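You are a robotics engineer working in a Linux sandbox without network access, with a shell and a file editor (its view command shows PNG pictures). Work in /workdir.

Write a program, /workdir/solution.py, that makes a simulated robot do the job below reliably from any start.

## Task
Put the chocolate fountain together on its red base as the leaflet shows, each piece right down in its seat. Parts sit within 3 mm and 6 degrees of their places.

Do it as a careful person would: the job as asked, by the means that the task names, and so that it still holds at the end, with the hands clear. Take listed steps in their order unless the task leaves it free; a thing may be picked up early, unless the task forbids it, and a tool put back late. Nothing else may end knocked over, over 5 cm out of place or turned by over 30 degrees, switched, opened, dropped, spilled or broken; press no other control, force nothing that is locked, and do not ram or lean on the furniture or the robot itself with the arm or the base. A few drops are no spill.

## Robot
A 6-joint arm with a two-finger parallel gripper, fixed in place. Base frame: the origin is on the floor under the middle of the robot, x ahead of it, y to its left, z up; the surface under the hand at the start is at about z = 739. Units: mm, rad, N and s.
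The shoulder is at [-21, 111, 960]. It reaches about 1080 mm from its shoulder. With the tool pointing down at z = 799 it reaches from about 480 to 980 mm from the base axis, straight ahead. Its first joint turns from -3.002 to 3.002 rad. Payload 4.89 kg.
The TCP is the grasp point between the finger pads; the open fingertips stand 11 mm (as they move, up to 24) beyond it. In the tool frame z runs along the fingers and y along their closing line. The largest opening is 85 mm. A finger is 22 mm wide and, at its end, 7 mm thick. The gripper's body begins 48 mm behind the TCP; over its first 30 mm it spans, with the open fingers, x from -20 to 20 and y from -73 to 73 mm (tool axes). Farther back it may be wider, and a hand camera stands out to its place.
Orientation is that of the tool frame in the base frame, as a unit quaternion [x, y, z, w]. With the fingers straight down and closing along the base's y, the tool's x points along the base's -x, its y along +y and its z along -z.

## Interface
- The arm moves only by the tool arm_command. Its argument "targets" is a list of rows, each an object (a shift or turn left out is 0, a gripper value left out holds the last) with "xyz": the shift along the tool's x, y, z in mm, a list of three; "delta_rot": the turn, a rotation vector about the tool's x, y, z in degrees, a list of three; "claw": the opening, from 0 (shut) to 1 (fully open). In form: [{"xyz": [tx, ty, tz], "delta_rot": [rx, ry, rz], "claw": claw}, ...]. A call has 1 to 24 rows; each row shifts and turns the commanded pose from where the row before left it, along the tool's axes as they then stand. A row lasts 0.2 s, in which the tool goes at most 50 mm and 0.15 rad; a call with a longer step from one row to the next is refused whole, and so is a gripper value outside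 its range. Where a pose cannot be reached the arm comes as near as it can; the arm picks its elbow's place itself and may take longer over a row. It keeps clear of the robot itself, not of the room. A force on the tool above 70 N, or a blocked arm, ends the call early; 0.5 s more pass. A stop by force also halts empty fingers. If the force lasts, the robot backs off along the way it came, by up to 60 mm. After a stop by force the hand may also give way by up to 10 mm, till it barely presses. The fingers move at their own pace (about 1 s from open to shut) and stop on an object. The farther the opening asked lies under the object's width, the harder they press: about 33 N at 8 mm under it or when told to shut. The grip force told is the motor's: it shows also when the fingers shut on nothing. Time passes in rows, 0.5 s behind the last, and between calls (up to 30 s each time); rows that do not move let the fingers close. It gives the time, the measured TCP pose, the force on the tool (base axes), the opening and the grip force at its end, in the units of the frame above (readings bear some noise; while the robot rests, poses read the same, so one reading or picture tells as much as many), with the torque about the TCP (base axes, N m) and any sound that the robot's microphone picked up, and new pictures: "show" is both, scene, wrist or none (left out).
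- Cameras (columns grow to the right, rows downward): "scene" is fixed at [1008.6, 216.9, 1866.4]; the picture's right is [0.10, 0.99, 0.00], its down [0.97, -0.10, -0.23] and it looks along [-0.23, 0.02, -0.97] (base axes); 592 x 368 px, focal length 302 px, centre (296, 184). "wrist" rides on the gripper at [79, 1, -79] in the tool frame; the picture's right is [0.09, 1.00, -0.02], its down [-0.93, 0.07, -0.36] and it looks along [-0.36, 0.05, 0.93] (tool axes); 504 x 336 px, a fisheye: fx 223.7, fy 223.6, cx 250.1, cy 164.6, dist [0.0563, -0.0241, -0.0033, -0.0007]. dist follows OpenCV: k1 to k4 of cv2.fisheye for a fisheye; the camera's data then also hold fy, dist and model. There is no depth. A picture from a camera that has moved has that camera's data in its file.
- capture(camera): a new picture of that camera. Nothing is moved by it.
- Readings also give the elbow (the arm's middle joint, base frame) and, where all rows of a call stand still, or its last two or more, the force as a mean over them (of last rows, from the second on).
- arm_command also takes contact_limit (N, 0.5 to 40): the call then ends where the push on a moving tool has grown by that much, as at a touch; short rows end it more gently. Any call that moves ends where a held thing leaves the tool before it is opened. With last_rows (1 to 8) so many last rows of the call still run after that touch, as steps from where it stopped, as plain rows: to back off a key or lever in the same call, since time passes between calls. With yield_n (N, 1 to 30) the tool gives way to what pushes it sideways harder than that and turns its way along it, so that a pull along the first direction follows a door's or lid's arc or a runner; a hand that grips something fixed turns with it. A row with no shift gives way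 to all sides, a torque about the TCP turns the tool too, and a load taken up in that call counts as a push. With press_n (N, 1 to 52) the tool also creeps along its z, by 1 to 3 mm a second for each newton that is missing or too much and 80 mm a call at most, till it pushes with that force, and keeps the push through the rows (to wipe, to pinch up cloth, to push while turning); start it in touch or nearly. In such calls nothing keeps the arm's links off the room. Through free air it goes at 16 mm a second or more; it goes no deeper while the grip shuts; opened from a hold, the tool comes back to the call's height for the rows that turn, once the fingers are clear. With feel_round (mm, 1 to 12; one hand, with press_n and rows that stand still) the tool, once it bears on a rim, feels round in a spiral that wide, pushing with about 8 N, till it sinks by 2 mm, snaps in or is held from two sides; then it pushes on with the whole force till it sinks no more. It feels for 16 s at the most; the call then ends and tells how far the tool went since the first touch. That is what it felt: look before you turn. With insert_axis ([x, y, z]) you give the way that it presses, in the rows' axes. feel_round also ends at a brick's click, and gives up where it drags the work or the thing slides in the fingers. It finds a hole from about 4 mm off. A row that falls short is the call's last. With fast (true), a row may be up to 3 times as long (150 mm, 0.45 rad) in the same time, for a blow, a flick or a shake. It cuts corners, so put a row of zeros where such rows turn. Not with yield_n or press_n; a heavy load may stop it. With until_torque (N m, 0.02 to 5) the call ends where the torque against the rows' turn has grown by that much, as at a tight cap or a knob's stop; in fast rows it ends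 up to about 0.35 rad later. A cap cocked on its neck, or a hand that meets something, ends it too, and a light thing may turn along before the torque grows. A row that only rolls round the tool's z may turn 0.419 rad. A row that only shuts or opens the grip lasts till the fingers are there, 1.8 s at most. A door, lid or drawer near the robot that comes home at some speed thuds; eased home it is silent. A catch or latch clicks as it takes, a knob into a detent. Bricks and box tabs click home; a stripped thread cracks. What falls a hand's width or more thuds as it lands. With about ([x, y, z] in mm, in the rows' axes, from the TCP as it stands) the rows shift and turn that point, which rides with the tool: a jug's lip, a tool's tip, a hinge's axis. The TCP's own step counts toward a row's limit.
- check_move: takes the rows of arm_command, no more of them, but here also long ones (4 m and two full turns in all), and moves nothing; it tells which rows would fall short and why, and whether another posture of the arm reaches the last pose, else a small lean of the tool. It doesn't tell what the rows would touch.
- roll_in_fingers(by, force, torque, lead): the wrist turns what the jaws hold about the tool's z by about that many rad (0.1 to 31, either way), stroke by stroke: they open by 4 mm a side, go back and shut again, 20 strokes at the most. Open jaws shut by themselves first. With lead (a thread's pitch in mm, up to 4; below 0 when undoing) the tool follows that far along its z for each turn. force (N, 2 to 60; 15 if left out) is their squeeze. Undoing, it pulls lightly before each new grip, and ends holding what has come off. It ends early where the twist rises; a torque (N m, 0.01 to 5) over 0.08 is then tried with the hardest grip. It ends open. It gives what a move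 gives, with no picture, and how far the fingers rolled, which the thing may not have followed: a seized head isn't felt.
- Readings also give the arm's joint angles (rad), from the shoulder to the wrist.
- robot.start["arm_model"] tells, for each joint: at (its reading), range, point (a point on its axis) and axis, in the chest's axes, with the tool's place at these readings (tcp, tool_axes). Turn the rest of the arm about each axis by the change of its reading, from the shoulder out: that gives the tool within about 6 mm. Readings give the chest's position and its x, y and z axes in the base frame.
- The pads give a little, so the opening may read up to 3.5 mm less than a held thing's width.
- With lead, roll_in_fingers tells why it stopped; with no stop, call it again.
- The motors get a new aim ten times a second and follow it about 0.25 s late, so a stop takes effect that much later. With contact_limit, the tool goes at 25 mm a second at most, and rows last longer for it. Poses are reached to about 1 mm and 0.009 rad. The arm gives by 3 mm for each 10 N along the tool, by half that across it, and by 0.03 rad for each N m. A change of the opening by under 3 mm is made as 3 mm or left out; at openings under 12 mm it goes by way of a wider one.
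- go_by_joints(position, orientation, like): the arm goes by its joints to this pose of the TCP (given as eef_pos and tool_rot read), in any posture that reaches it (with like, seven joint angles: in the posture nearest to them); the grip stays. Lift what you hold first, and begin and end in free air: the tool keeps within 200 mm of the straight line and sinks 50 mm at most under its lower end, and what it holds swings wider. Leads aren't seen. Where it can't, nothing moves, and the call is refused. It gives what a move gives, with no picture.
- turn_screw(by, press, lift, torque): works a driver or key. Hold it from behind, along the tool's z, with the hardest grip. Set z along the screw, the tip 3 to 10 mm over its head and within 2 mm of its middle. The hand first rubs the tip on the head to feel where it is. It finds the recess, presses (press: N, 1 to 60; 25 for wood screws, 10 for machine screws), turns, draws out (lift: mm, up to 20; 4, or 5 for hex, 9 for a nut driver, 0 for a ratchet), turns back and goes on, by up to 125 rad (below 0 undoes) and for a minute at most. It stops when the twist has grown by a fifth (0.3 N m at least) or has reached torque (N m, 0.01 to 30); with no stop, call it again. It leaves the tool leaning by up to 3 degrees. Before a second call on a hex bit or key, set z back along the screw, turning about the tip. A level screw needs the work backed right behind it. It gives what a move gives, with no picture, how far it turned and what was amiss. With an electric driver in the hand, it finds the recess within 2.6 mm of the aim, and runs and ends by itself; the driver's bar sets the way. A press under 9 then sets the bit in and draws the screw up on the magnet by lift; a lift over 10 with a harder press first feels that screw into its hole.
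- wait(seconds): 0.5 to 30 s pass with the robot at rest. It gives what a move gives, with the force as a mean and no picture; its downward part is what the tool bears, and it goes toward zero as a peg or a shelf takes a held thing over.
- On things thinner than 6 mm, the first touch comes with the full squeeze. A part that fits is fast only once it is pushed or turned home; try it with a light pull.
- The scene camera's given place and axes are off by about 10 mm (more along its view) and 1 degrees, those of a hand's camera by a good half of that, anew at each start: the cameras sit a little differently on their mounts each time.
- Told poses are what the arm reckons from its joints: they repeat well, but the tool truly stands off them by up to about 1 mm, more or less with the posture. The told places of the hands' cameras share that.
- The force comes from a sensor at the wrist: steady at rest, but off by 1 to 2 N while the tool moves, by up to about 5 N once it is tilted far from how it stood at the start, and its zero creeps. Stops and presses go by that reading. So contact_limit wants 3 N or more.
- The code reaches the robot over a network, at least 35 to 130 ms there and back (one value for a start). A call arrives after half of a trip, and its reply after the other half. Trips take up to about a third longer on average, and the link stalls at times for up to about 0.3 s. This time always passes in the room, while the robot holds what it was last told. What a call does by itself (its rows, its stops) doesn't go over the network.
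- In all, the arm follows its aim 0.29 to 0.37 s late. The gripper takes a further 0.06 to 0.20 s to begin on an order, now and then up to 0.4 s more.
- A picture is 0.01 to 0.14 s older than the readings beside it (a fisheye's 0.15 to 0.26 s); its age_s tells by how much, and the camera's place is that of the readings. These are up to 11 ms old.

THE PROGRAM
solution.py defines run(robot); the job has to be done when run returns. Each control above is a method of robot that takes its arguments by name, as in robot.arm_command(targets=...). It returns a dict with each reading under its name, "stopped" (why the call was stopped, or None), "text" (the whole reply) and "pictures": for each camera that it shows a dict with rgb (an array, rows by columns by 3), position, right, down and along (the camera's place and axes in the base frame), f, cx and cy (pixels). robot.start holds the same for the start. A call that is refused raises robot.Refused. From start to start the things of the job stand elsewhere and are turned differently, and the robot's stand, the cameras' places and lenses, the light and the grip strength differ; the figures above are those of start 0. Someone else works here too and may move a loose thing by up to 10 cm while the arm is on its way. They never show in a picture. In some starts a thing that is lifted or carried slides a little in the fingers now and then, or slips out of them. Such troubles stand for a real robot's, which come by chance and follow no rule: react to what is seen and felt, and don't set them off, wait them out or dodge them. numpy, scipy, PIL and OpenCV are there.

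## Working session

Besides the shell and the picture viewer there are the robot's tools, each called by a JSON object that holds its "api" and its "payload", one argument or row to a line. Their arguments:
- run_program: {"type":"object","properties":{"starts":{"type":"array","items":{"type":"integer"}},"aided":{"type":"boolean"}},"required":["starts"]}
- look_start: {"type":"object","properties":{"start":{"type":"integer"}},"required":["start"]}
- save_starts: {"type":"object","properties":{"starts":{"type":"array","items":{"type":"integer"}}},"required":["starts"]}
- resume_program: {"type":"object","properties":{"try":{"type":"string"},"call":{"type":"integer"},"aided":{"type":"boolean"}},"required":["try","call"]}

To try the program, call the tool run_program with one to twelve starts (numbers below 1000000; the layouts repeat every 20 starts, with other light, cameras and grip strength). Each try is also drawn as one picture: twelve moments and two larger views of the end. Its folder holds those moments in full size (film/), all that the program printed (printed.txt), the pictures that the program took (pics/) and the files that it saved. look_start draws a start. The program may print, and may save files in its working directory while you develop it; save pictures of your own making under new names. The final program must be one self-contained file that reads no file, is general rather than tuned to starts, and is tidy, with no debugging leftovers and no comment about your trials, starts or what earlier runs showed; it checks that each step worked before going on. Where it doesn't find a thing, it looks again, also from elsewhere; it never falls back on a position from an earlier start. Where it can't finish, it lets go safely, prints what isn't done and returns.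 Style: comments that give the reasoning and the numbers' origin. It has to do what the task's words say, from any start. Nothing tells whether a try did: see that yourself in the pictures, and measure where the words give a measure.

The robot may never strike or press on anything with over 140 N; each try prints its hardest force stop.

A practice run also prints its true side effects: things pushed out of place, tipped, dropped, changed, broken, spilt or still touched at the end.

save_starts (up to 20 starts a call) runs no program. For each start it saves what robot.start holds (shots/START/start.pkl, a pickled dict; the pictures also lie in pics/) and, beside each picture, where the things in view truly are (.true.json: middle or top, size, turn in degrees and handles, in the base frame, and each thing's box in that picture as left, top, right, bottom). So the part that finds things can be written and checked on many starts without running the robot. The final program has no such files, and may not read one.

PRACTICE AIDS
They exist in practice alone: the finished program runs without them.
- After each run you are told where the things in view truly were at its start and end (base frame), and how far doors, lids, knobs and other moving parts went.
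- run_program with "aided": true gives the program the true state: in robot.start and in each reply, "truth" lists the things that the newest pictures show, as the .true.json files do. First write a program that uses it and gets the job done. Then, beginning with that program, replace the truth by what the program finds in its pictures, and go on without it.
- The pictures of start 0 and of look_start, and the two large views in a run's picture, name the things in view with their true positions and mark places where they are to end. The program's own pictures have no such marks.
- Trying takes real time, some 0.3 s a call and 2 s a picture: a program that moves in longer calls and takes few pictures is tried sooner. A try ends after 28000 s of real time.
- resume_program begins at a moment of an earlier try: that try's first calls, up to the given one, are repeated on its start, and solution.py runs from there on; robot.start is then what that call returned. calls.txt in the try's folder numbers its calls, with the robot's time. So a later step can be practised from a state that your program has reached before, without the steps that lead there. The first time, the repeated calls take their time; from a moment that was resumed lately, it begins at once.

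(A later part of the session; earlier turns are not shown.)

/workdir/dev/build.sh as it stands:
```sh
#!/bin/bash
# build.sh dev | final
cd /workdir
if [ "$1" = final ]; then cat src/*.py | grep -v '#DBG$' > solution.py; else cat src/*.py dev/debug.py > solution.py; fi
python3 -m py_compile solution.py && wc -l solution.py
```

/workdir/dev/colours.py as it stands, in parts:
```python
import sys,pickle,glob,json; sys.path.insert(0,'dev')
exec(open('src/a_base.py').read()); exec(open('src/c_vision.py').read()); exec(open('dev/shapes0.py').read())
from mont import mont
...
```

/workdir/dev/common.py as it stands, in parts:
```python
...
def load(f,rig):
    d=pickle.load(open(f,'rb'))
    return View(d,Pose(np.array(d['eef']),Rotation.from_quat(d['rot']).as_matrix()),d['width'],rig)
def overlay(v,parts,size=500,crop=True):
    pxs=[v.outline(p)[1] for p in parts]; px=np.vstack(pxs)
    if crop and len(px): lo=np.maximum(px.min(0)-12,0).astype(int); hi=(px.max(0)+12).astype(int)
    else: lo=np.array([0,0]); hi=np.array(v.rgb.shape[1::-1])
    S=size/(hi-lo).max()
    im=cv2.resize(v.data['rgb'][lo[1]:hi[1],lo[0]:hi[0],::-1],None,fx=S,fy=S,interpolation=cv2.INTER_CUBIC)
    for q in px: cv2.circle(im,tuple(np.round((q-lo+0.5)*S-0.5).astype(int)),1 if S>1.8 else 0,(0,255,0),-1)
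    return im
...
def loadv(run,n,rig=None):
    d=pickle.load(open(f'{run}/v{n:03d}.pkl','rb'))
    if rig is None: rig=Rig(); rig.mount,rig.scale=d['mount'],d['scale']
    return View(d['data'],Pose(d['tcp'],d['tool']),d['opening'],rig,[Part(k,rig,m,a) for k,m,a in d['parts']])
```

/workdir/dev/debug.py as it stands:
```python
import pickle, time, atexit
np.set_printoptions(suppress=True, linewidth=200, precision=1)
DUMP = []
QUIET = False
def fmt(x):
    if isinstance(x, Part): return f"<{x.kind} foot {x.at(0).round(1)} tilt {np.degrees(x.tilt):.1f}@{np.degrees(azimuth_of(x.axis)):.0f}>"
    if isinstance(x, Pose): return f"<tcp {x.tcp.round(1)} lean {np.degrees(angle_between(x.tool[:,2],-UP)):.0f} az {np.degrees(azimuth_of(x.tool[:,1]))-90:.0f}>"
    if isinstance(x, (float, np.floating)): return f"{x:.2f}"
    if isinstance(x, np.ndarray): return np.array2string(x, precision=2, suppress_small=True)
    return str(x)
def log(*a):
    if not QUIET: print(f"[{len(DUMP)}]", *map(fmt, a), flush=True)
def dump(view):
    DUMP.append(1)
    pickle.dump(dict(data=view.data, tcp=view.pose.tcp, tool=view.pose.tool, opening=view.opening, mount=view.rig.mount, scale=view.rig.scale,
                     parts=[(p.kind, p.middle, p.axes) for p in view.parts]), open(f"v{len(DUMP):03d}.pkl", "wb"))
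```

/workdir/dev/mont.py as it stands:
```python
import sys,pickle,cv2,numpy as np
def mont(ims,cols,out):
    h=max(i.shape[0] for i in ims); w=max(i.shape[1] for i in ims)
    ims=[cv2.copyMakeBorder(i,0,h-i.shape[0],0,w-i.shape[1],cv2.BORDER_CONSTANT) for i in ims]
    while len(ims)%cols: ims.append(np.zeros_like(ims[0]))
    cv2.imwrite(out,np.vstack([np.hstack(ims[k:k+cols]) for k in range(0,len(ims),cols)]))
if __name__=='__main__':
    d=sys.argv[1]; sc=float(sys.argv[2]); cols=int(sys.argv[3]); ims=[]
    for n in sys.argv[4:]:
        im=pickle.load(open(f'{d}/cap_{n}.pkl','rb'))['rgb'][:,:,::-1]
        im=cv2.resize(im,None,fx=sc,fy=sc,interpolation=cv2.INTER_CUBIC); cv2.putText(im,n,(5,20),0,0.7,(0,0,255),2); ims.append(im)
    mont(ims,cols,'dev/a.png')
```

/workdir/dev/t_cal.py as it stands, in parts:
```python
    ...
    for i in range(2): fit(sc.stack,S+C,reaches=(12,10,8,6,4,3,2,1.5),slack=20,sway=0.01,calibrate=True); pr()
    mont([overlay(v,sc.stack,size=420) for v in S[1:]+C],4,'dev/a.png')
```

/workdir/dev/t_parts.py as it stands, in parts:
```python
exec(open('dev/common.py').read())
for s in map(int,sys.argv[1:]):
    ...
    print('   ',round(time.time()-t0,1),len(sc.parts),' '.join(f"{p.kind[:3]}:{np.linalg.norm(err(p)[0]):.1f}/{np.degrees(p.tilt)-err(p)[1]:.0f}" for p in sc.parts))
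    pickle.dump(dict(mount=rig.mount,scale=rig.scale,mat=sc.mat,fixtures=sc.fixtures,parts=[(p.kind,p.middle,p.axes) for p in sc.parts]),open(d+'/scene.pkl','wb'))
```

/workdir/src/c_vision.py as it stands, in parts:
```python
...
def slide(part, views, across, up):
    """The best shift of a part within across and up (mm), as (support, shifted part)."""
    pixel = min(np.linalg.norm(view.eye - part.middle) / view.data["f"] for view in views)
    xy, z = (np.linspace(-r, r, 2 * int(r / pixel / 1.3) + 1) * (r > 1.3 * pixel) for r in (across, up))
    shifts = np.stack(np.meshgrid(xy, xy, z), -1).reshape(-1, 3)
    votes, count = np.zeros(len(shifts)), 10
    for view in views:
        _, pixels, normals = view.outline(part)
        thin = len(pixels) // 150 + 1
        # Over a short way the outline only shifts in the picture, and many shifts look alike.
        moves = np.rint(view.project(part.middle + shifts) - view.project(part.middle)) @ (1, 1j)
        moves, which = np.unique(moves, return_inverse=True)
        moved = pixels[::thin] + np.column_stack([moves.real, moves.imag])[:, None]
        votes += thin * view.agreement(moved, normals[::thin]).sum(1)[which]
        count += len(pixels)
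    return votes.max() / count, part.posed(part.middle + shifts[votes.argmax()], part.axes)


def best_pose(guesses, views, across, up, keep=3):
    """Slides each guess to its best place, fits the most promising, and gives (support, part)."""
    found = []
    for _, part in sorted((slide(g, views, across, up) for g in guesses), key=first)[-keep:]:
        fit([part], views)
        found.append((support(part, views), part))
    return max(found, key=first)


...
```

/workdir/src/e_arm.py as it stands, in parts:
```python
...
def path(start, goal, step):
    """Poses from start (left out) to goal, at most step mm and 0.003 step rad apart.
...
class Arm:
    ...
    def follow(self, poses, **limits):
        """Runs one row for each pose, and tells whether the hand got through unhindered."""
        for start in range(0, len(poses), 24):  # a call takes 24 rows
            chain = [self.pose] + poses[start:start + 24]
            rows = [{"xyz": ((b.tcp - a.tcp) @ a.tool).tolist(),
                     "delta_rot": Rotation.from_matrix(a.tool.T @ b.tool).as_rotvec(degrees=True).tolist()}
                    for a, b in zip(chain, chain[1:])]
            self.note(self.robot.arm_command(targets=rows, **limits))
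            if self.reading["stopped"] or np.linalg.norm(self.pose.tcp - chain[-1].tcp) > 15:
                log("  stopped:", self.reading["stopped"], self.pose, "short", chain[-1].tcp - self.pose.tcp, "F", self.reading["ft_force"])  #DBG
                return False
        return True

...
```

{"api": "run_program", "payload": {
  "starts": [13]
}}

```text
start 13: the program ran to its end; ended at 174 s after 131 calls; force stops 0; side effects: cf basin is still touched; picture: runs/010_start13/film.png
truly, at the start (base frame, mm): fountain motor base middle [736.0, -35.0, 794.0], turned 83.0 degrees; fountain basin middle [613.0, -319.0, 772.0], turned -40.0 degrees; fountain auger middle [579.0, 25.0, 836.0], turned 50.0 degrees; column piece middle [695.0, -201.0, 774.0], turned 118.0 degrees; large fountain tier middle [697.0, 353.0, 771.0], turned -63.0 degrees; column piece middle [850.0, 304.0, 774.0], turned 117.0 degrees; medium fountain tier middle [779.0, 155.0, 771.0], turned -1.0 degrees; column piece middle [803.0, -229.0, 763.0], turned 115.0 degrees; small fountain tier middle [576.0, -149.0, 771.0], turned -127.0 degrees; fountain crown middle [799.0, -317.0, 757.0], turned 135.0 degrees; chocolate fountain leaflet middle [457.0, 319.0, 875.0], turned 81.0 degrees; teal parts board middle [677.0, -13.0, 755.0], turned 80.0 degrees
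truly, at the end (base frame, mm): fountain motor base middle [737.0, -35.0, 794.0], turned 83.0 degrees; fountain basin middle [745.0, -36.0, 1135.0], turned -4.0 degrees; fountain auger middle [579.0, 25.0, 836.0], turned 50.0 degrees; column piece middle [695.0, -201.0, 774.0], turned 118.0 degrees; large fountain tier middle [698.0, 353.0, 771.0], turned -63.0 degrees; column piece middle [851.0, 304.0, 774.0], turned 117.0 degrees; medium fountain tier middle [779.0, 155.0, 771.0], turned -1.0 degrees; column piece middle [803.0, -229.0, 763.0], turned 115.0 degrees; small fountain tier middle [577.0, -149.0, 771.0], turned -127.0 degrees; fountain crown middle [799.0, -317.0, 757.0], turned 135.0 degrees; teal parts board middle [677.0, -13.0, 755.0], turned 80.0 degrees
4.5 851.5] lean 27 az -3> short [  0.57   0.08 -17.77] F [1.3, -1.1, -1.6]
[31]  stage -5 nudge [-2.82  1.03  0.  ] arrived False off [-3.48  1.   12.79]
[32]   held 0.36 d [ 2.48 -1.58 -0.75] rot [-0.34  7.88  0.2 ] <basin foot [729.7 -35.3 821.7] tilt 8.0@-7> w 38.30 F [1.35, -1.02, -1.37]
[32]   stopped: stopped in row 8: the force on the tool changed by as much as was asked; the commanded pose now lies on the row's line, as far along as the tool got <tcp [735.9 -34.5 852.1] lean 35 az -3> short [  0.16  -0.1  -17.19] F [1.4, -1.3, 0.0]
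[32]  stage -5 nudge [-2.82 -1.03  0.  ] arrived False off [-2.85 -1.05 12.18]
[33]   held 0.30 d [ 0.98  3.25 -1.36] rot [ 0.28  0.25 -0.2 ] <basin foot [731.4 -32.5 822.2] tilt 0.6@87> w 38.30 F [1.42, -1.35, 0.03]
[33]   stopped: stopped in row 9: the force on the tool changed by as much as was asked; the commanded pose now lies on the row's line, as far along as the tool got <tcp [737.7 -36.3 852.2] lean 35 az -3> short [ -0.32   0.12 -17.29] F [1.2, -1.0, 1.1]
[33]  stage -5 nudge [-1.5 -2.6  0. ] arrived False off [-1.16 -2.59 12.28]
[34]   held 0.37 d [-2.34  2.07  2.72] rot [ 0.26  0.01 -0.19] <basin foot [738.1 -35.6 820.9] tilt 0.2@91> w 38.30 F [1.27, -1.06, 0.79]
[34]   stopped: stopped in row 8: the force on the tool changed by as much as was asked; the commanded pose now lies on the row's line, as far along as the tool got <tcp [735.3 -38.5 852.1] lean 35 az -3> short [  0.5   -0.09 -16.3 ] F [1.5, -1.4, 0.7]
[34]  stage -5 nudge [ 0.52 -2.95  0.  ] arrived False off [ 0.02 -2.91 11.3 ]
[35]   held 0.42 d [-0.88 -1.2   0.33] rot [ 0.06  0.35 -0.04] <basin foot [736.5 -39.  821. ] tilt 0.4@24> w 38.30 F [1.42, -1.43, 0.67]
[35]   stopped: stopped in row 7: the force on the tool changed by as much as was asked; the commanded pose now lies on the row's line, as far along as the tool got <tcp [737.2 -36.4 851.9] lean 35 az -3> short [ -0.65   0.06 -16.35] F [1.2, -0.9, 0.4]
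[35]  stage -5 nudge [ 2.3  -1.93  0.  ] arrived False off [ 2.88 -1.95 11.34]
[36]   held 0.46 d [-2.26  0.74  2.41] rot [-0.08  0.05  0.06] <basin foot [741.8 -36.2 820.2] tilt 0.2@-44> w 38.30 F [1.29, -1.13, 0.25]
Trouble: the basin does not go into its seat.
[36] put down None
Trouble: there is no place to put the basin down.
[36] put down None
Trouble: there is no place to put the basin down.
[36] put down None
Trouble: there is no place to put the basin down.
[36] put down None
Trouble: there is no place to put the basin down.
done 1
```

```bash
cd /workdir && sed -i 's/mat=sc.mat,//' dev/t_parts.py && sed -i 's|if not QUIET: print(f"\[{len(DUMP)}\]", \*map(fmt, a), flush=True)|if not QUIET: print(f"[{len(DUMP)}]", *map(fmt, a), flush=True, file=open("log.txt", "a"))|' dev/debug.py && sed -i 's|log("  stopped:", self.reading\["stopped"\],|log("  stopped:", str(self.reading["stopped"])[11:50],|' src/e_arm.py; grep -v cand runs/010_start13/printed.txt | head -50 | cut -c1-170
cat > dev/ov.py <<'E'
# ov.py RUN kind size cols n n n ... : overlay of the stored part of that kind (last one), or 'all' / 'none'
exec(open('dev/common.py').read())
run,kind,size,cols=sys.argv[1:5]; ims=[]
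for n in map(int,sys.argv[5:]):
    v=loadv(run,n)
    if kind=='none': im=cv2.resize(v.data['rgb'][:,:,::-1],None,fx=int(size)/504,fy=int(size)/504,interpolation=cv2.INTER_CUBIC)
    else: im=overlay(v,v.parts if kind=='all' else [p for p in v.parts if p.kind.startswith(kind)][-1:],int(size),kind!='all')
    cv2.putText(im,str(n),(5,20),0,0.7,(0,0,255),2); ims.append(im)
mont(ims,int(cols),'dev/a.png')
E
python3 dev/ov.py runs/010_start13 basin 500 3 13 15 16 17 18 20
```

```text
[11] rig [-3.61 13.19 14.36  4.98  1.   -4.8 ] 0.9963
[11]   <base foot [735.6 -34.8 753.4] tilt 0.0@23> 0.85
[11]   <crown foot [ 798.8 -316.7  742.2] tilt 0.9@-103> 0.78
[11]   <column piece foot [ 694.6 -201.3  753.4] tilt 0.6@113> 0.79
[11]   <column piece foot [ 802.5 -228.9  742.5] tilt 0.2@-23> 0.76
[11]   <column piece foot [848.7 302.7 754.1] tilt 3.3@46> 0.71
[11]   <basin foot [ 612.4 -318.7  754. ] tilt 0.7@81> 0.73
[11]   <medium tier foot [777.8 155.1 753.2] tilt 0.2@-1> 0.70
[11]   <large tier foot [696.3 352.5 753.6] tilt 0.2@-134> 0.68
[11]   <auger foot [578.3  24.3 753. ] tilt 0.2@35> 0.64
[12] pick <basin foot [ 612.4 -318.6  754.1] tilt 0.7@81> <tcp [ 608.6 -315.1  787.4] lean 25 az -39> gap 37.05
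[13]   seen <basin foot [ 612.3 -318.3  754. ] tilt 0.5@89>
[14]   seen <basin foot [ 612.3 -318.2  754.1] tilt 0.4@87>
[15]   seen <basin foot [ 612.3 -318.1  754.2] tilt 0.3@76>
[15]   width 38.30 [0.0, -1.7, -0.4]
[16]   held 0.44 d [-5.09  0.42  5.15] rot [-0.14 -0.24  0.07] <basin foot [ 617.9 -322.   751.6] tilt 0.4@126> w 38.30 F [-0.02, -1.52, -0.45]
[17]   held 0.27 d [-5.65  0.89  6.58] rot [-1.34 -1.87  0.62] <basin foot [ 625.1 -326.7  817.3] tilt 2.6@173> w 38.30 F [0.91, -1.68, -2.54]
[18]   held 0.78 d [ 5.47  0.11 -5.36] rot [-0.02  0.59  0.01] <basin foot [729.4 -34.6 912.5] tilt 0.5@7> w 38.30 F [0.77, -1.52, -1.98]
[18]   stack <base foot [735.6 -34.8 753.4] tilt 0.0@23> 0.49 [0.25 0.11 1.16] 186
[18]    track <base foot [735.6 -34.8 753.4] tilt 0.0@23> 0.49 186
[18]  stage 32 nudge [0. 0. 0.] arrived True off [-0.68 -0.38 31.58]
[19]   held 0.48 d [ 4.29 -0.05 -4.85] rot [ 0.11  0.87 -0.06] <basin foot [728.9 -34.9 843.8] tilt 1.1@-4> w 38.30 F [0.69, -0.97, -1.77]
[19]  stage 14 nudge [0. 0. 0.] arrived True off [ 0.33 -0.57 14.34]
[20]   held 0.42 d [ 3.7  -0.21 -4.17] rot [ 0.32  1.02 -0.16] <basin foot [730.8 -35.3 825.8] tilt 1.0@29> w 38.30 F [0.59, -0.97, -1.33]
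[20]   stopped: stopped in row 5: the force on the tool changed by as much as was asked; the commanded pose now lies on the row's line, as far along as the tool got <tcp 
[20]  stage -5 nudge [0. 0. 0.] arrived False off [-4.55 -0.38 14.94]
[21]   held 0.34 d [ 3.55 -0.36 -3.21] rot [ 0.08  1.37 -0.04] <basin foot [726.5 -35.4 825.7] tilt 2.3@13> w 38.30 F [1.27, -0.96, -0.11]
[21]   stopped: stopped in row 5: the force on the tool changed by as much as was asked; the commanded pose now lies on the row's line, as far along as the tool got <tcp 
[21]  stage -5 nudge [1.5 0.  0. ] arrived False off [ 0.34  0.29 16.37]
[22]   held 0.31 d [ 1.21 -0.75 -1.8 ] rot [-0.07  1.06  0.04] <basin foot [734.2 -35.2 826.9] tilt 1.0@-27> w 38.30 F [-2.25, -1.75, -1.74]
[22]   stopped: stopped in row 5: the force on the tool changed by as much as was asked; the commanded pose now lies on the row's line, as far along as the tool got <tcp 
[22]  stage -5 nudge [0.75 1.3  0.  ] arrived False off [ 0.46  0.96 18.69]
[23]   held 0.26 d [ 4.35  0.11 -3.51] rot [-0.09  0.96  0.05] <basin foot [730.7 -33.5 829.4] tilt 1.3@5> w 38.30 F [-3.34, -1.73, -1.7]
[23]   stopped: stopped in row 12: the force on the tool changed by as much as was asked; the commanded pose now lies on the row's line, as far along as the tool got <tcp
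[23]  stage -5 nudge [-0.75  1.3   0.  ] arrived False off [ 0.08  2.22 14.37]
[24]   held 0.31 d [-1.66 -0.43  3.48] rot [-0.13 -0.07  0.07] <basin foot [738.8 -33.2 821.5] tilt 0.1@-95> w 38.30 F [0.57, -1.48, 0.44]
[24]   stopped: stopped in row 8: the force on the tool changed by as much as was asked; the commanded pose now lies on the row's line, as far along as the tool got <tcp 
[24]  stage -5 nudge [-1.5  0.   0. ] arrived False off [-1.22 -0.32 14.38]
[25]   held 0.31 d [-1.54 -0.44  3.35] rot [-0.13  0.21  0.07] <basin foot [737.3 -35.7 821.6] tilt 0.4@-42> w 38.30 F [1.11, -0.73, 0.07]
[25]   stopped: stopped in row 8: the force on the tool changed by as much as was asked; the commanded pose now lies on the row's line, as far along as the tool got <tcp 
[25]  stage -5 nudge [-0.75 -1.3   0.  ] arrived False off [-0.22 -1.32 14.38]
[26]   held 0.26 d [ 2.21 -1.22 -1.14] rot [ 0.51  0.21 -0.26] <basin foot [732.9 -37.2 823.9] tilt 0.6@62> w 38.30 F [1.01, -1.0, 0.32]
[26]   stopped: stopped in row 8: the force on the tool changed by as much as was asked; the commanded pose now lies on the row's line, as far along as the tool got <tcp 
[26]  stage -5 nudge [ 0.75 -1.3   0.  ] arrived False off [ 0.22 -1.28 14.14]
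[27]   held 0.30 d [-1.02 -0.39  2.44] rot [-0.23  0.25  0.12] <basin foot [737.9 -36.6 822. ] tilt 0.3@-128> w 38.30 F [1.04, -1.01, 0.48]
[27]   stopped: stopped in row 5: the force on the tool changed by as much as was asked; the commanded pose now lies on the row's line, as far along as the tool got <tcp 
[27]  stage -5 nudge [3. 0. 0.] arrived False off [ 1.    0.18 16.51]
[28]   held 0.26 d [-1.98 -1.4   0.34] rot [ 0.48 -0.41 -0.25] <basin foot [738.5 -36.1 826.7] tilt 0.6@66> w 38.30 F [-4.24, -2.17, -1.06]
[28]   stopped: stopped in row 7: the force on the tool changed by as much as was asked; the commanded pose now lies on the row's line, as far along as the tool got <tcp 
[28]  stage -5 nudge [2.3  1.93 0.  ] arrived False off [ 3.36  1.53 18.39]
```

View /workdir/dev/a.png

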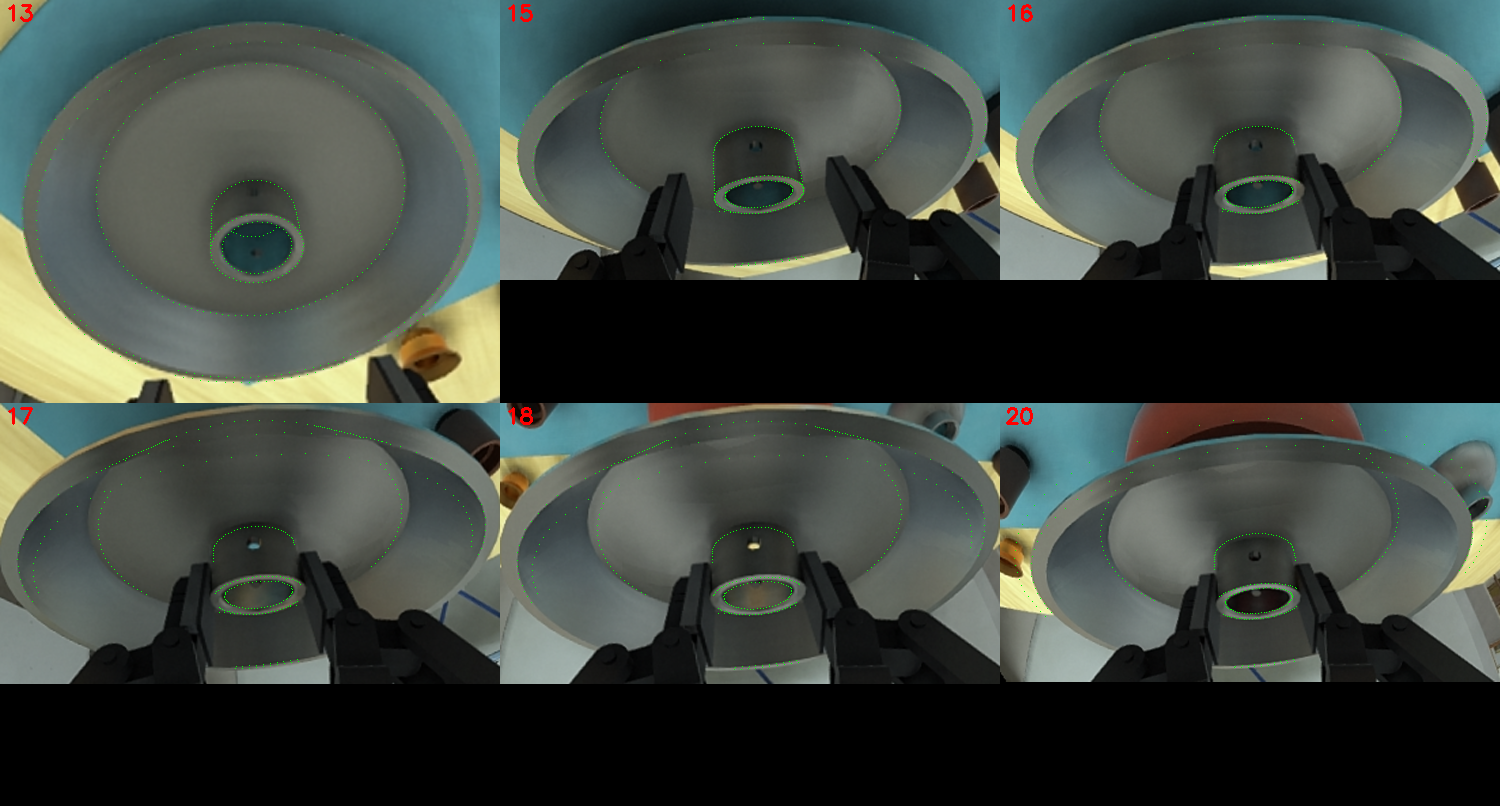

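```bash
cd /workdir && python3 - <<'E'
s=open('src/c_vision.py').read()
s=s.replace('''    votes, count = np.zeros(len(shifts)), 10
''','''    votes, count = -1e-3 * np.linalg.norm(shifts, axis=1), 10  # of shifts that look alike, the least
''')
s=s.replace('''    found = []
    for _, part in sorted((slide(g, views, across, up) for g in guesses), key=first)[-keep:]:
''','''    slid = sorted((slide(guess, views, across, up) for guess in guesses), key=first)[-keep:]
    found = []
    for _, part in slid + [slide(guesses[0], views, 0, 0)]:
''').replace("keep=3","keep=3")
open('src/c_vision.py','w').write(s)
E
dev/build.sh dev
```

```text
1213 solution.py
```

{"api": "run_program", "payload": {
  "starts": [13]
}}

```text
start 13: the program crashed; ended at 729 s after 519 calls; force stops 0; side effects: cf tier0 is still touched; picture: runs/011_start13/film.png
truly, at the start (base frame, mm): fountain motor base middle [736.0, -35.0, 794.0], turned 83.0 degrees; fountain basin middle [613.0, -319.0, 772.0], turned -40.0 degrees; fountain auger middle [579.0, 25.0, 836.0], turned 50.0 degrees; column piece middle [695.0, -201.0, 774.0], turned 118.0 degrees; large fountain tier middle [697.0, 353.0, 771.0], turned -63.0 degrees; column piece middle [850.0, 304.0, 774.0], turned 117.0 degrees; medium fountain tier middle [779.0, 155.0, 771.0], turned -1.0 degrees; column piece middle [803.0, -229.0, 763.0], turned 115.0 degrees; small fountain tier middle [576.0, -149.0, 771.0], turned -127.0 degrees; fountain crown middle [799.0, -317.0, 757.0], turned 135.0 degrees; chocolate fountain leaflet middle [457.0, 319.0, 875.0], turned 81.0 degrees; teal parts board middle [677.0, -13.0, 755.0], turned 80.0 degrees
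truly, at the end (base frame, mm): fountain motor base middle [736.0, -35.0, 794.0], turned 83.0 degrees; fountain basin middle [737.0, -35.0, 828.0], turned -17.0 degrees; fountain auger middle [738.0, -36.0, 909.0], turned -34.0 degrees; large fountain tier middle [737.0, -35.0, 870.0], turned -150.0 degrees; column piece middle [850.0, 304.0, 774.0], turned 117.0 degrees; medium fountain tier middle [779.0, 155.0, 771.0], turned -1.0 degrees; column piece middle [803.0, -229.0, 763.0], turned 115.0 degrees; small fountain tier middle [576.0, -149.0, 771.0], turned -127.0 degrees; fountain crown middle [799.0, -317.0, 757.0], turned 135.0 degrees; teal parts board middle [677.0, -13.0, 755.0], turned 80.0 degrees; teal t-shirt middle [377.0, -177.0, 775.0], its own corners (two of the hem, then the upper outer ends) [[353.0, -162.0, 776.0], [367.0, -210.0, 743.0], [411.0, -120.0, 743.0], [408.0, -295.0, 743.0]], the middle of its top edge [421.0, -206.0, 744.0], 18% lying open; chocolate fountain leaflet middle [457.0, 319.0, 875.0], turned 81.0 degrees
Trouble: the column piece does not go into its seat.
Trouble: the large tier does not go into its seat.
Trouble: the large tier does not go into its seat.
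Trouble: the large tier does not go into its seat.
Trouble: the large tier does not go into its seat.
Traceback (most recent call last):
  File "solution.py", line 1196, in run
    job.arm.travel(raised(job.arm.pose, HIGH + 60))
    ~~~~~~~~~~~~~~^^^^^^^^^^^^^^^^^^^^^^^^^^^^^^^^^
  File "solution.py", line 772, in travel
    if not self.follow(self.route(goal)):
                       ~~~~~~~~~~^^^^^^
  File "solution.py", line 768, in route
    raise Trouble("there is no clear way for the arm")
<run_path>.Trouble: there is no clear way for the arm
```

```bash
cd /workdir; grep -v "cand\|  stack\|seen" runs/011_start13/log.txt | tail -n +11 | sed 's/<[a-z ]* foot/</; s/ w [0-9.]* F/ F/' | cut -c1-150 | head -120
```

```text
[11]   < [578.4  24.3 753.1] tilt 0.2@50> 0.64
[12] pick < [ 612.3 -318.7  754.1] tilt 0.7@76> <tcp [ 608.9 -314.7  787.5] lean 25 az -45> gap 37.65
[15]   width 38.00 [-0.5, -0.7, 0.4]
[16]   held 0.77 d [ 0.3   0.23 -0.07] rot [-0.01  0.31  0.  ] < [ 612.5 -317.6  754.2] tilt 0.2@-23> F [0.79, -1.02, -0.16]
[17]   held 0.76 d [ 0.01 -0.05 -0.35] rot [-0.04  0.    0.02] < [ 612.6 -317.   823.9] tilt 0.3@-8> F [0.81, -1.89, -3.0]
[18]   held 0.77 d [0.36 0.41 0.04] rot [-0.14  0.02  0.07] < [734.8 -34.1 908.2] tilt 0.5@26> F [1.48, -1.4, -2.43]
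[18]  stage 32 nudge [0. 0. 0.] arrived True off [ 0.73  0.39 31.73]
[19]   held 0.78 d [-0.34 -0.46  0.24] rot [ 0.13  0.03 -0.06] < [736.7 -35.  841.3] tilt 0.1@-54> F [1.66, -1.55, -1.8]
[19]  stage 14 nudge [0. 0. 0.] arrived True off [ 0.73 -0.1  14.26]
[20]   held 0.81 d [ 0.14  0.46 -0.02] rot [-0.01  0.02  0.01] < [736.5 -34.3 823.7] tilt 0.1@-57> F [0.71, -1.05, -1.51]
[20]   stopped: row 16: the force on the tool changed b <tcp [731.6 -32.9 843.7] lean 26 az -23> short [-0.22 -0.63 -5.72] F [0.3, -1.2, 0.6]
[20]  stage -5 nudge [0. 0. 0.] arrived False off [0.51 0.55 0.77]
[21]   held 0.80 d [ 0.34 -0.33 -0.59] rot [ 0.08  0.79 -0.04] < [735.6 -34.3 810.7] tilt 0.3@-18> F [0.59, -1.35, 0.23]
[23]   released < [735.6 -34.3 810.7] tilt 0.3@-18> -> 0.84 <basin foot [735.7 -34.4 810.6] tilt 0.2@-8>
[23] SEATED? basin [-0.09  0.4   1.12] [-0.01  0.39  1.12] 0.24 t 109.60
[24] pick < [578.3  24.3 753.1] tilt 0.2@39> <tcp [572.3  19.5 877.2] lean 42 az 39> gap 42.20
[27]   width 18.00 [0.3, 0.4, 1.5]
[28]   held 0.85 d [-0.23  0.07 -1.73] rot [ 0.23  0.05 -0.2 ] < [577.5  23.8 754.7] tilt 0.4@95> F [0.61, 0.18, 1.59]
[29]   held 0.86 d [-0.16  0.1  -1.16] rot [-0.11  0.53  0.11] < [576.7  23.1 825.5] tilt 0.7@47> F [0.77, 0.21, 1.19]
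[30]   held 0.79 d [-0.06 -0.11  1.13] rot [ 0.02 -0.24 -0.02] < [736.5 -34.6 918.1] tilt 0.2@115> F [0.63, -1.56, -0.7]
[30]    track < [735.7 -34.8 753.4] tilt 0.0@91> 0.43 33
[30]  stage 36 nudge [0. 0. 0.] arrived True off [-0.64 -1.04 35.53]
[31]   held 0.82 d [-0.09  0.35 -0.84] rot [-0.01  0.    0.01] < [734.8 -35.3 855.2] tilt 0.1@119> F [1.19, -2.05, -0.11]
[31]  stage 20 nudge [0. 0. 0.] arrived True off [ 1.03 -0.03 19.22]
[32]   held 0.79 d [0.34 0.01 0.2 ] rot [-0.05 -0.5   0.04] < [736.7 -34.8 837.7] tilt 0.6@155> F [1.1, -2.19, -0.07]
[32]   stopped: row 6: the force on the tool changed by <tcp [729.8 -32.2 958.2] lean 43 az -23> short [  0.36  -0.57 -21.97] F [1.5, -2.1, 0.5]
[32]  stage -5 nudge [0. 0. 0.] arrived False off [ 1.01 -0.17 17.06]
[33]   held 0.85 d [-0.09  0.18  0.39] rot [-0.02  0.43  0.02] < [736.6 -33.9 835.4] tilt 0.3@-88> F [1.18, -2.04, -0.26]
[33]   stopped: row 8: the force on the tool changed by <tcp [730.  -32.8 958.1] lean 42 az -22> short [  0.47   0.41 -21.69] F [1.6, -2.2, 0.6]
[33]  stage -5 nudge [1.5 0.  0. ] arrived False off [ 0.93 -1.23 16.71]
[34]   held 0.84 d [ 0.25 -0.25 -0.39] rot [-0.02  0.24  0.02] < [736.2 -36.1 835.5] tilt 0.4@46> F [1.4, -2.18, 0.3]
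[34]   stopped: row 8: the force on the tool changed by <tcp [730.1 -30.3 958.2] lean 43 az -23> short [ -0.32  -0.47 -21.94] F [1.2, -2.3, 0.5]
[34]  stage -5 nudge [0.75 1.3  0.  ] arrived False off [ 1.49  1.65 16.97]
[35]   held 0.83 d [-0.31  0.38  0.04] rot [-0.06 -0.04  0.05] < [737.2 -32.8 835.8] tilt 0.1@-165> F [1.27, -2.28, 0.34]
[35]   stopped: row 19: the force on the tool changed b <tcp [727.9 -31.  943.2] lean 43 az -22> short [ 0.13  0.1  -7.12] F [1.1, -2.3, 0.3]
[35]  stage -5 nudge [-0.75  1.3   0.  ] arrived False off [-0.66  1.19  2.14]
[36]   held 0.78 d [ 0.18 -0.21 -0.09] rot [ 0.04 -0.84 -0.04] < [734.8 -33.7 820.8] tilt 0.9@156> F [1.12, -2.41, 0.06]
[38]   released < [734.8 -33.7 820.8] tilt 0.9@156> -> 0.75 <auger foot [734.7 -33.8 820.2] tilt 0.1@17>
[38] SEATED? auger [-1.02  1.02  1.55] [-0.86  1.07  1.55] 0.12 t 174.00
[39] pick < [ 694.6 -201.4  753.3] tilt 0.5@118> <tcp [ 688.8 -206.8  791.3] lean 42 az 46> gap 33.86
[42]   width 35.70 [0.4, -0.2, 1.7]
[43]   held 0.78 d [-0.39 -0.14  0.48] rot [-0.02 -0.02  0.02] < [ 695.  -201.   753.9] tilt 0.2@99> F [0.55, -0.2, 1.86]
[44]   held 0.77 d [-0.25 -0.08 -0.15] rot [ 0.02 -0.06 -0.02] < [ 694.6 -200.9  823.9] tilt 0.2@114> F [0.36, -0.07, 1.2]
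[45]   held 0.81 d [ 0.28  0.28 -0.3 ] rot [-0.15  0.    0.13] < [ 735.2  -34.1 1024.2] tilt 0.2@-135> F [0.59, -1.95, -0.44]
[45]  stage 176.09 nudge [0. 0. 0.] arrived True off [ -0.35   0.46 174.92]
[46]   held 0.80 d [ 0.08 -0.24  0.09] rot [ 0.03 -0.01 -0.03] < [ 735.4  -34.3 1002.9] tilt 0.2@-145> F [0.88, -1.68, 0.28]
[46]  stage 161.09 nudge [0. 0. 0.] arrived True off [  0.5    0.38 161.45]
[47]   held 0.80 d [ 0.08 -0.05 -0.13] rot [-0.04  0.04  0.03] < [736.  -34.2 989.3] tilt 0.4@22> F [1.16, -1.75, -0.16]
[47]   stopped: row 6: the force on the tool changed by <tcp [ 728.5  -33.7 1013.8] lean 42 az -3> short [ -0.37  -0.35 -81.1 ] F [1.2, -1.6, 1.7]
[47]  stage 32 nudge [0. 0. 0.] arrived False off [  0.43   0.34 148.41]
[48]   held 0.79 d [-0.65 -0.19 -0.49] rot [ 0.28 -1.89 -0.24] < [736.1 -34.2 977. ] tilt 1.7@162> F [1.19, -1.56, 1.17]
[48]   stopped: row 4: the force on the tool changed by <tcp [ 730.7  -35.1 1014. ] lean 40 az -3> short [ -0.07   0.69 -89.48] F [1.0, -1.5, 1.0]
[48]  stage 32 nudge [1.5 0.  0. ] arrived False off [  1.76  -0.75 149.2 ]
[49]   held 0.79 d [0.03 0.29 0.15] rot [-0.27  0.17  0.23] < [737.6 -34.9 976.9] tilt 0.5@-92> F [1.41, -1.54, 0.56]
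[49]   stopped: row 4: the force on the tool changed by <tcp [ 729.7  -32.8 1014. ] lean 40 az -3> short [ -0.12  -0.11 -89.59] F [1.5, -1.7, 0.6]
[49]  stage 32 nudge [0.75 1.3  0.  ] arrived False off [  0.84   1.29 149.07]
[50]   held 0.79 d [ 0.19  0.36 -0.22] rot [-0.07 -0.02  0.06] < [736.2 -32.7 977. ] tilt 0.2@97> F [1.42, -1.63, 0.44]
[50]   stopped: row 4: the force on the tool changed by <tcp [ 728.5  -33.3 1013.7] lean 40 az -3> short [ -0.17  -0.09 -89.19] F [1.4, -1.6, 1.0]
[50]  stage 32 nudge [-0.75  1.3   0.  ] arrived False off [ -0.63   1.16 148.81]
[51]   held 0.79 d [ 0.2  -0.62  0.13] rot [-0.02  0.41  0.02] < [734.9 -33.8 976.4] tilt 0.6@-5> F [1.6, -1.8, 0.64]
[51]   stopped: row 4: the force on the tool changed by <tcp [ 727.6  -33.8 1013.5] lean 41 az -3> short [ -0.13  -0.22 -88.92] F [1.6, -1.1, 0.6]
[51]  stage 32 nudge [-1.5  0.   0. ] arrived False off [ -1.23   0.18 148.46]
[52]   held 0.77 d [-0.4   0.25  0.69] rot [ 0.13  1.22 -0.12] < [735.2 -34.  976. ] tilt 1.1@6> F [1.46, -1.26, 0.32]
[52]   stopped: row 4: the force on the tool changed by <tcp [ 726.3  -35.9 1013.4] lean 42 az -3> short [  0.29   0.24 -88.64] F [0.7, -2.4, 1.2]
[52]  stage 32 nudge [-0.75 -1.3   0.  ] arrived False off [ -1.03  -1.72 148.26]
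[53]   held 0.78 d [ 0.26 -0.37 -0.03] rot [-0.07 -0.02  0.06] < [734.4 -36.4 975.9] tilt 0.0@144> F [0.77, -2.18, 0.67]
[53]   stopped: row 4: the force on the tool changed by <tcp [ 727.9  -35.  1013.4] lean 42 az -3> short [  0.47  -0.06 -88.84] F [1.5, -1.3, 1.5]
[53]  stage 32 nudge [ 0.75 -1.3   0.  ] arrived False off [  0.33  -1.17 148.11]
[54]   held 0.79 d [0.19 0.37 0.14] rot [ 0.04  0.04 -0.04] < [735.9 -35.1 975.7] tilt 0.1@69> F [1.58, -1.5, 0.68]
[54]   stopped: row 4: the force on the tool changed by <tcp [ 731.   -34.2 1013.2] lean 42 az -3> short [ -0.3   -0.05 -88.56] F [1.2, -1.3, 0.8]
[54]  stage 32 nudge [3. 0. 0.] arrived False off [  3.41  -0.01 147.69]
[55]   held 0.77 d [-0.38  0.04  0.14] rot [-0.   -0.03  0.  ] < [739.3 -34.4 975.7] tilt 0.1@96> F [1.26, -1.4, 0.61]
[55]   stopped: row 4: the force on the tool changed by <tcp [ 730.3  -32.9 1013. ] lean 42 az -3> short [ -0.56   0.47 -88.4 ] F [1.5, -1.5, 1.2]
[55]  stage 32 nudge [2.3  1.93 0.  ] arrived False off [  2.93   1.57 147.6 ]
[56]   held 0.77 d [ 0.11  0.03 -0.5 ] rot [ 0.1   0.12 -0.09] < [738.2 -32.8 975.8] tilt 0.3@-45> F [1.3, -1.7, 0.72]
[56]   stopped: row 4: the force on the tool changed by <tcp [ 728.2  -30.7 1012.8] lean 42 az -3> short [ -0.07  -0.5  -88.33] F [1.4, -2.1, 0.9]
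[56]  stage 32 nudge [0.52 2.95 0.  ] arrived False off [  0.64   3.56 147.75]
[57]   held 0.78 d [-0.04 -0.31  0.17] rot [-0.03 -0.09  0.03] < [736.4 -31.2 975.6] tilt 0.2@126> F [1.34, -1.86, 0.15]
[57]   stopped: row 4: the force on the tool changed by <tcp [ 725.5  -32.2 1013. ] lean 42 az -3> short [  0.67   0.67 -88.44] F [1.6, -2.1, 1.5]
[57]  stage 32 nudge [-1.5  2.6  0. ] arrived False off [ -2.09   1.99 147.81]
[58]   held 0.78 d [0.04 0.15 0.04] rot [-0.04  0.13  0.03] < [733.7 -32.2 975.6] tilt 0.3@-59> F [1.72, -1.91, 0.76]
[58]   stopped: row 4: the force on the tool changed by <tcp [ 725.2  -32.5 1012.9] lean 42 az -3> short [ -0.49  -0.52 -88.38] F [0.6, -1.3, 1.4]
[58]  stage 32 nudge [-2.82  1.03  0.  ] arrived False off [ -2.22   1.51 147.69]
[59]   held 0.78 d [ 0.37  0.1  -0.03] rot [-0.03 -0.19  0.03] < [733.2 -32.8 975.3] tilt 0.4@142> F [0.87, -1.23, 1.01]
[59]   stopped: row 4: the force on the tool changed by <tcp [ 724.7  -35.5 1012.7] lean 42 az -3> short [  0.27   0.14 -87.94] F [1.9, -2.3, 1.2]
[59]  stage 32 nudge [-2.82 -1.03  0.  ] arrived False off [ -3.1   -0.97 147.24]
[60]   held 0.77 d [-0.14 -0.13  0.09] rot [ 0.12  0.09 -0.1 ] < [732.8 -35.5 975.1] tilt 0.3@-100> F [1.54, -2.01, 0.49]
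[60]   stopped: row 4: the force on the tool changed by <tcp [ 726.3  -36.5 1012.6] lean 42 az -3> short [  0.01  -0.24 -87.89] F [1.4, -1.3, 1.8]
[60]  stage 32 nudge [-1.5 -2.6  0. ] arrived False off [ -1.42  -2.6  147.15]
[61]   held 0.77 d [-0.53  0.02  0.04] rot [-0.1  -0.08  0.09] < [734.7 -37.  975.3] tilt 0.4@74> F [1.31, -1.51, 0.82]
[61]   stopped: row 4: the force on the tool changed by <tcp [ 728.   -37.1 1012.7] lean 42 az -3> short [ -0.2   -0.03 -88.28] F [1.8, -1.2, 0.6]
[61]  stage 32 nudge [ 0.52 -2.95  0.  ] arrived False off [  0.8   -2.79 147.6 ]
[62]   held 0.78 d [ 0.58 -0.11 -0.02] rot [ 0.07 -0.08 -0.06] < [736.1 -37.2 975.1] tilt 0.3@-126> F [1.67, -1.23, 0.53]
[62]   stopped: row 4: the force on the tool changed by <tcp [ 730.   -36.5 1012.6] lean 42 az -3> short [ -0.01   0.52 -87.97] F [1.5, -1.9, 0.8]
[62]  stage 32 nudge [ 2.3  -1.93  0.  ] arrived False off [  2.18  -2.44 147.09]
[63]   held 0.78 d [-0.41  0.1   0.14] rot [-0.12  0.1   0.11] < [738.2 -36.8 975.1] tilt 0.1@7> F [1.21, -2.01, 0.35]
[63] put down <tcp [636.1 153.6 790.9] lean 42 az -93>
[64]   held 0.58 d [ 0.59  0.63 -1.04] rot [-0.92  1.07  0.82] < [637.4 146.6 828.2] tilt 1.8@-157> F [2.07, -1.31, 11.76]
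[64]   stopped: row 11: the force on the tool changed b <tcp [636.  154.3 791.3] lean 42 az -93> short [  0.1   -0.7  -10.41] F [2.9, -0.7, 1.3]
[66]   released < [636.5 146.9 754.2] tilt 1.7@-149> -> 0.70 <column piece foot [635.8 146.7 754.1] tilt 0.5@-89>
[71]   stock < [735.7 -34.4 810.6] tilt 0.2@0> 0.73 [ 0.22 -0.38 -0.43]
[71]   stock < [734.7 -33.8 820.2] tilt 0.1@17> -0.10 [-0.98  0.02  1.34]
[71]   stock < [ 799.1 -317.2  742. ] tilt 0.6@-178> 0.81 [-0.1  -0.04  0.22]
[71]   stock < [ 802.6 -229.   742.7] tilt 0.3@-51> 0.72 [ 0.01 -0.28 -0.63]
[71]   stock < [848.7 302.5 754.2] tilt 3.5@51> 0.73 [-0.27 -0.18  0.22]
[71]   stock < [777.9 155.2 753.2] tilt 0.2@-0> 0.70 [-0.15 -0.11  0.02]
[71]   stock < [ 575.9 -148.9  753.6] tilt 0.2@9> 0.66 [-0.13 -0.22 -0.71]
[71]   stock < [696.1 352.4 754. ] tilt 0.2@-132> 0.66 [ 0.15 -0.28  0.43]
[71]   stock < [635.8 146.7 754.1] tilt 0.5@-89> 0.48 [-0.72 -0.84  0.35]
[72]    track < [635.8 146.7 754.1] tilt 0.5@-89> 0.41 95
[72] pick < [635.7 146.6 754.1] tilt 0.2@-71> <tcp [635.6 154.5 792.1] lean 42 az -89> gap 32.68
[75]   width 36.00 [0.9, -1.7, -1.3]
[76]   held 0.66 d [ 0.9   0.42 -1.43] rot [ 0.39  1.47 -0.35] < [636.1 148.2 754.6] tilt 1.5@-62> F [0.89, -1.73, -1.57]
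[77]   held 0.59 d [ 0.51  0.52 -0.65] rot [-0.25  0.49  0.24] < [636.5 148.5 824.9] tilt 1.8@-75> F [1.1, -2.24, -2.32]
[78]   held 0.69 d [-0.46 -0.37  0.53] rot [ 0.05  0.   -0.05] < [ 736.1  -35.1 1023.8] tilt 0.2@-29> F [0.86, -2.13, -0.82]
[78]  stage 176.09 nudge [0. 0. 0.] arrived True off [ -0.25  -0.14 176.28]
[79]   held 0.68 d [-0.05  0.15  0.11] rot [ 0.  -0.2 -0. ] < [ 735.6  -34.6 1004.2] tilt 0.0@172> F [1.34, -2.03, -0.94]
[79]  stage 161.09 nudge [0. 0. 0.] arrived True off [  0.31  -0.04 161.33]
[80]   held 0.69 d [ 0.23 -0.36 -0.03] rot [-0.    0.07  0.01] < [735.7 -34.6 989. ] tilt 0.0@-68> F [0.89, -1.98, -0.73]
[80]  stage 32 nudge [0. 0. 0.] arrived True off [ 0.81  0.15 32.14]
```

```bash
cd /workdir && cat > dev/crop.py <<'E'
# crop.py RUN x0 y0 x1 y1 scale cols n...
import sys,pickle,cv2; sys.path.insert(0,'dev')
from mont import mont
run=sys.argv[1]; x0,y0,x1,y1=map(int,sys.argv[2:6]); sc=float(sys.argv[6]); ims=[]
for n in map(int,sys.argv[8:]):
    im=pickle.load(open(f'{run}/v{n:03d}.pkl','rb'))['data']['rgb'][y0:y1,x0:x1,::-1]
    im=cv2.resize(im,None,fx=sc,fy=sc,interpolation=cv2.INTER_CUBIC); cv2.putText(im,str(n),(5,20),0,0.7,(0,0,255),2); ims.append(im)
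mont(ims,int(sys.argv[7]),'dev/a.png')
E
python3 dev/crop.py runs/011_start13 180 0 360 300 1.7 5 38 45 47 48 49 51 55 59 80 81; grep "stage\|SEATED\|stopped" runs/011_start13/log.txt | awk -F'[][]' '$2>=80' | grep -v stopped | cut -c1-100 | head -32
```

```text
[80]  stage 32 nudge [0. 0. 0.] arrived True off [ 0.81  0.15 32.14]
[81]  stage 14 nudge [0. 0. 0.] arrived True off [-0.44 -0.28 14.05]
[82]  stage -5 nudge [0. 0. 0.] arrived False off [-0.46 -0.17  0.22]
[85] SEATED? column piece [ 0.65 -0.25 -0.41] [ 0.75 -0.3  -0.41] 0.32 t 373.10
[92]  stage 144.52 nudge [0. 0. 0.] arrived True off [ -0.63  -0.57 144.8 ]
[93]  stage 129.52 nudge [0. 0. 0.] arrived True off [  0.39  -0.46 129.64]
[94]  stage 32 nudge [0. 0. 0.] arrived True off [ 0.13  0.18 32.47]
[95]  stage 14 nudge [0. 0. 0.] arrived True off [-0.19 -0.27 13.66]
[96]  stage -5 nudge [0. 0. 0.] arrived True off [-0.23  0.15 -5.78]
[112]  stage 144.51 nudge [0. 0. 0.] arrived True off [  0.57  -0.28 144.43]
[113]  stage 129.51 nudge [0. 0. 0.] arrived True off [ -0.63   0.26 129.04]
[114]  stage 32 nudge [0. 0. 0.] arrived True off [-0.1   0.53 32.48]
[115]  stage 14 nudge [0. 0. 0.] arrived True off [ 0.24 -0.85 14.16]
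[116]  stage -5 nudge [0. 0. 0.] arrived True off [ 0.41 -0.22 -5.7 ]
[132]  stage 144.51 nudge [0. 0. 0.] arrived True off [ -0.43  -0.49 145.07]
[133]  stage 129.51 nudge [0. 0. 0.] arrived True off [  0.46  -0.46 129.66]
[134]  stage 32 nudge [0. 0. 0.] arrived True off [-0.07  0.42 32.38]
[135]  stage 14 nudge [0. 0. 0.] arrived True off [-0.32 -0.41 14.02]
[136]  stage -5 nudge [0. 0. 0.] arrived True off [-0.16 -0.15 -5.33]
[152]  stage 144.52 nudge [0. 0. 0.] arrived True off [  0.43  -0.41 144.24]
[153]  stage 129.52 nudge [0. 0. 0.] arrived True off [  0.15  -0.06 130.27]
[154]  stage 32 nudge [0. 0. 0.] arrived True off [-0.19 -0.17 31.82]
[155]  stage 14 nudge [0. 0. 0.] arrived True off [-0.39 -0.3  13.8 ]
[156]  stage -5 nudge [0. 0. 0.] arrived True off [ 0.38  0.87 -5.78]
```

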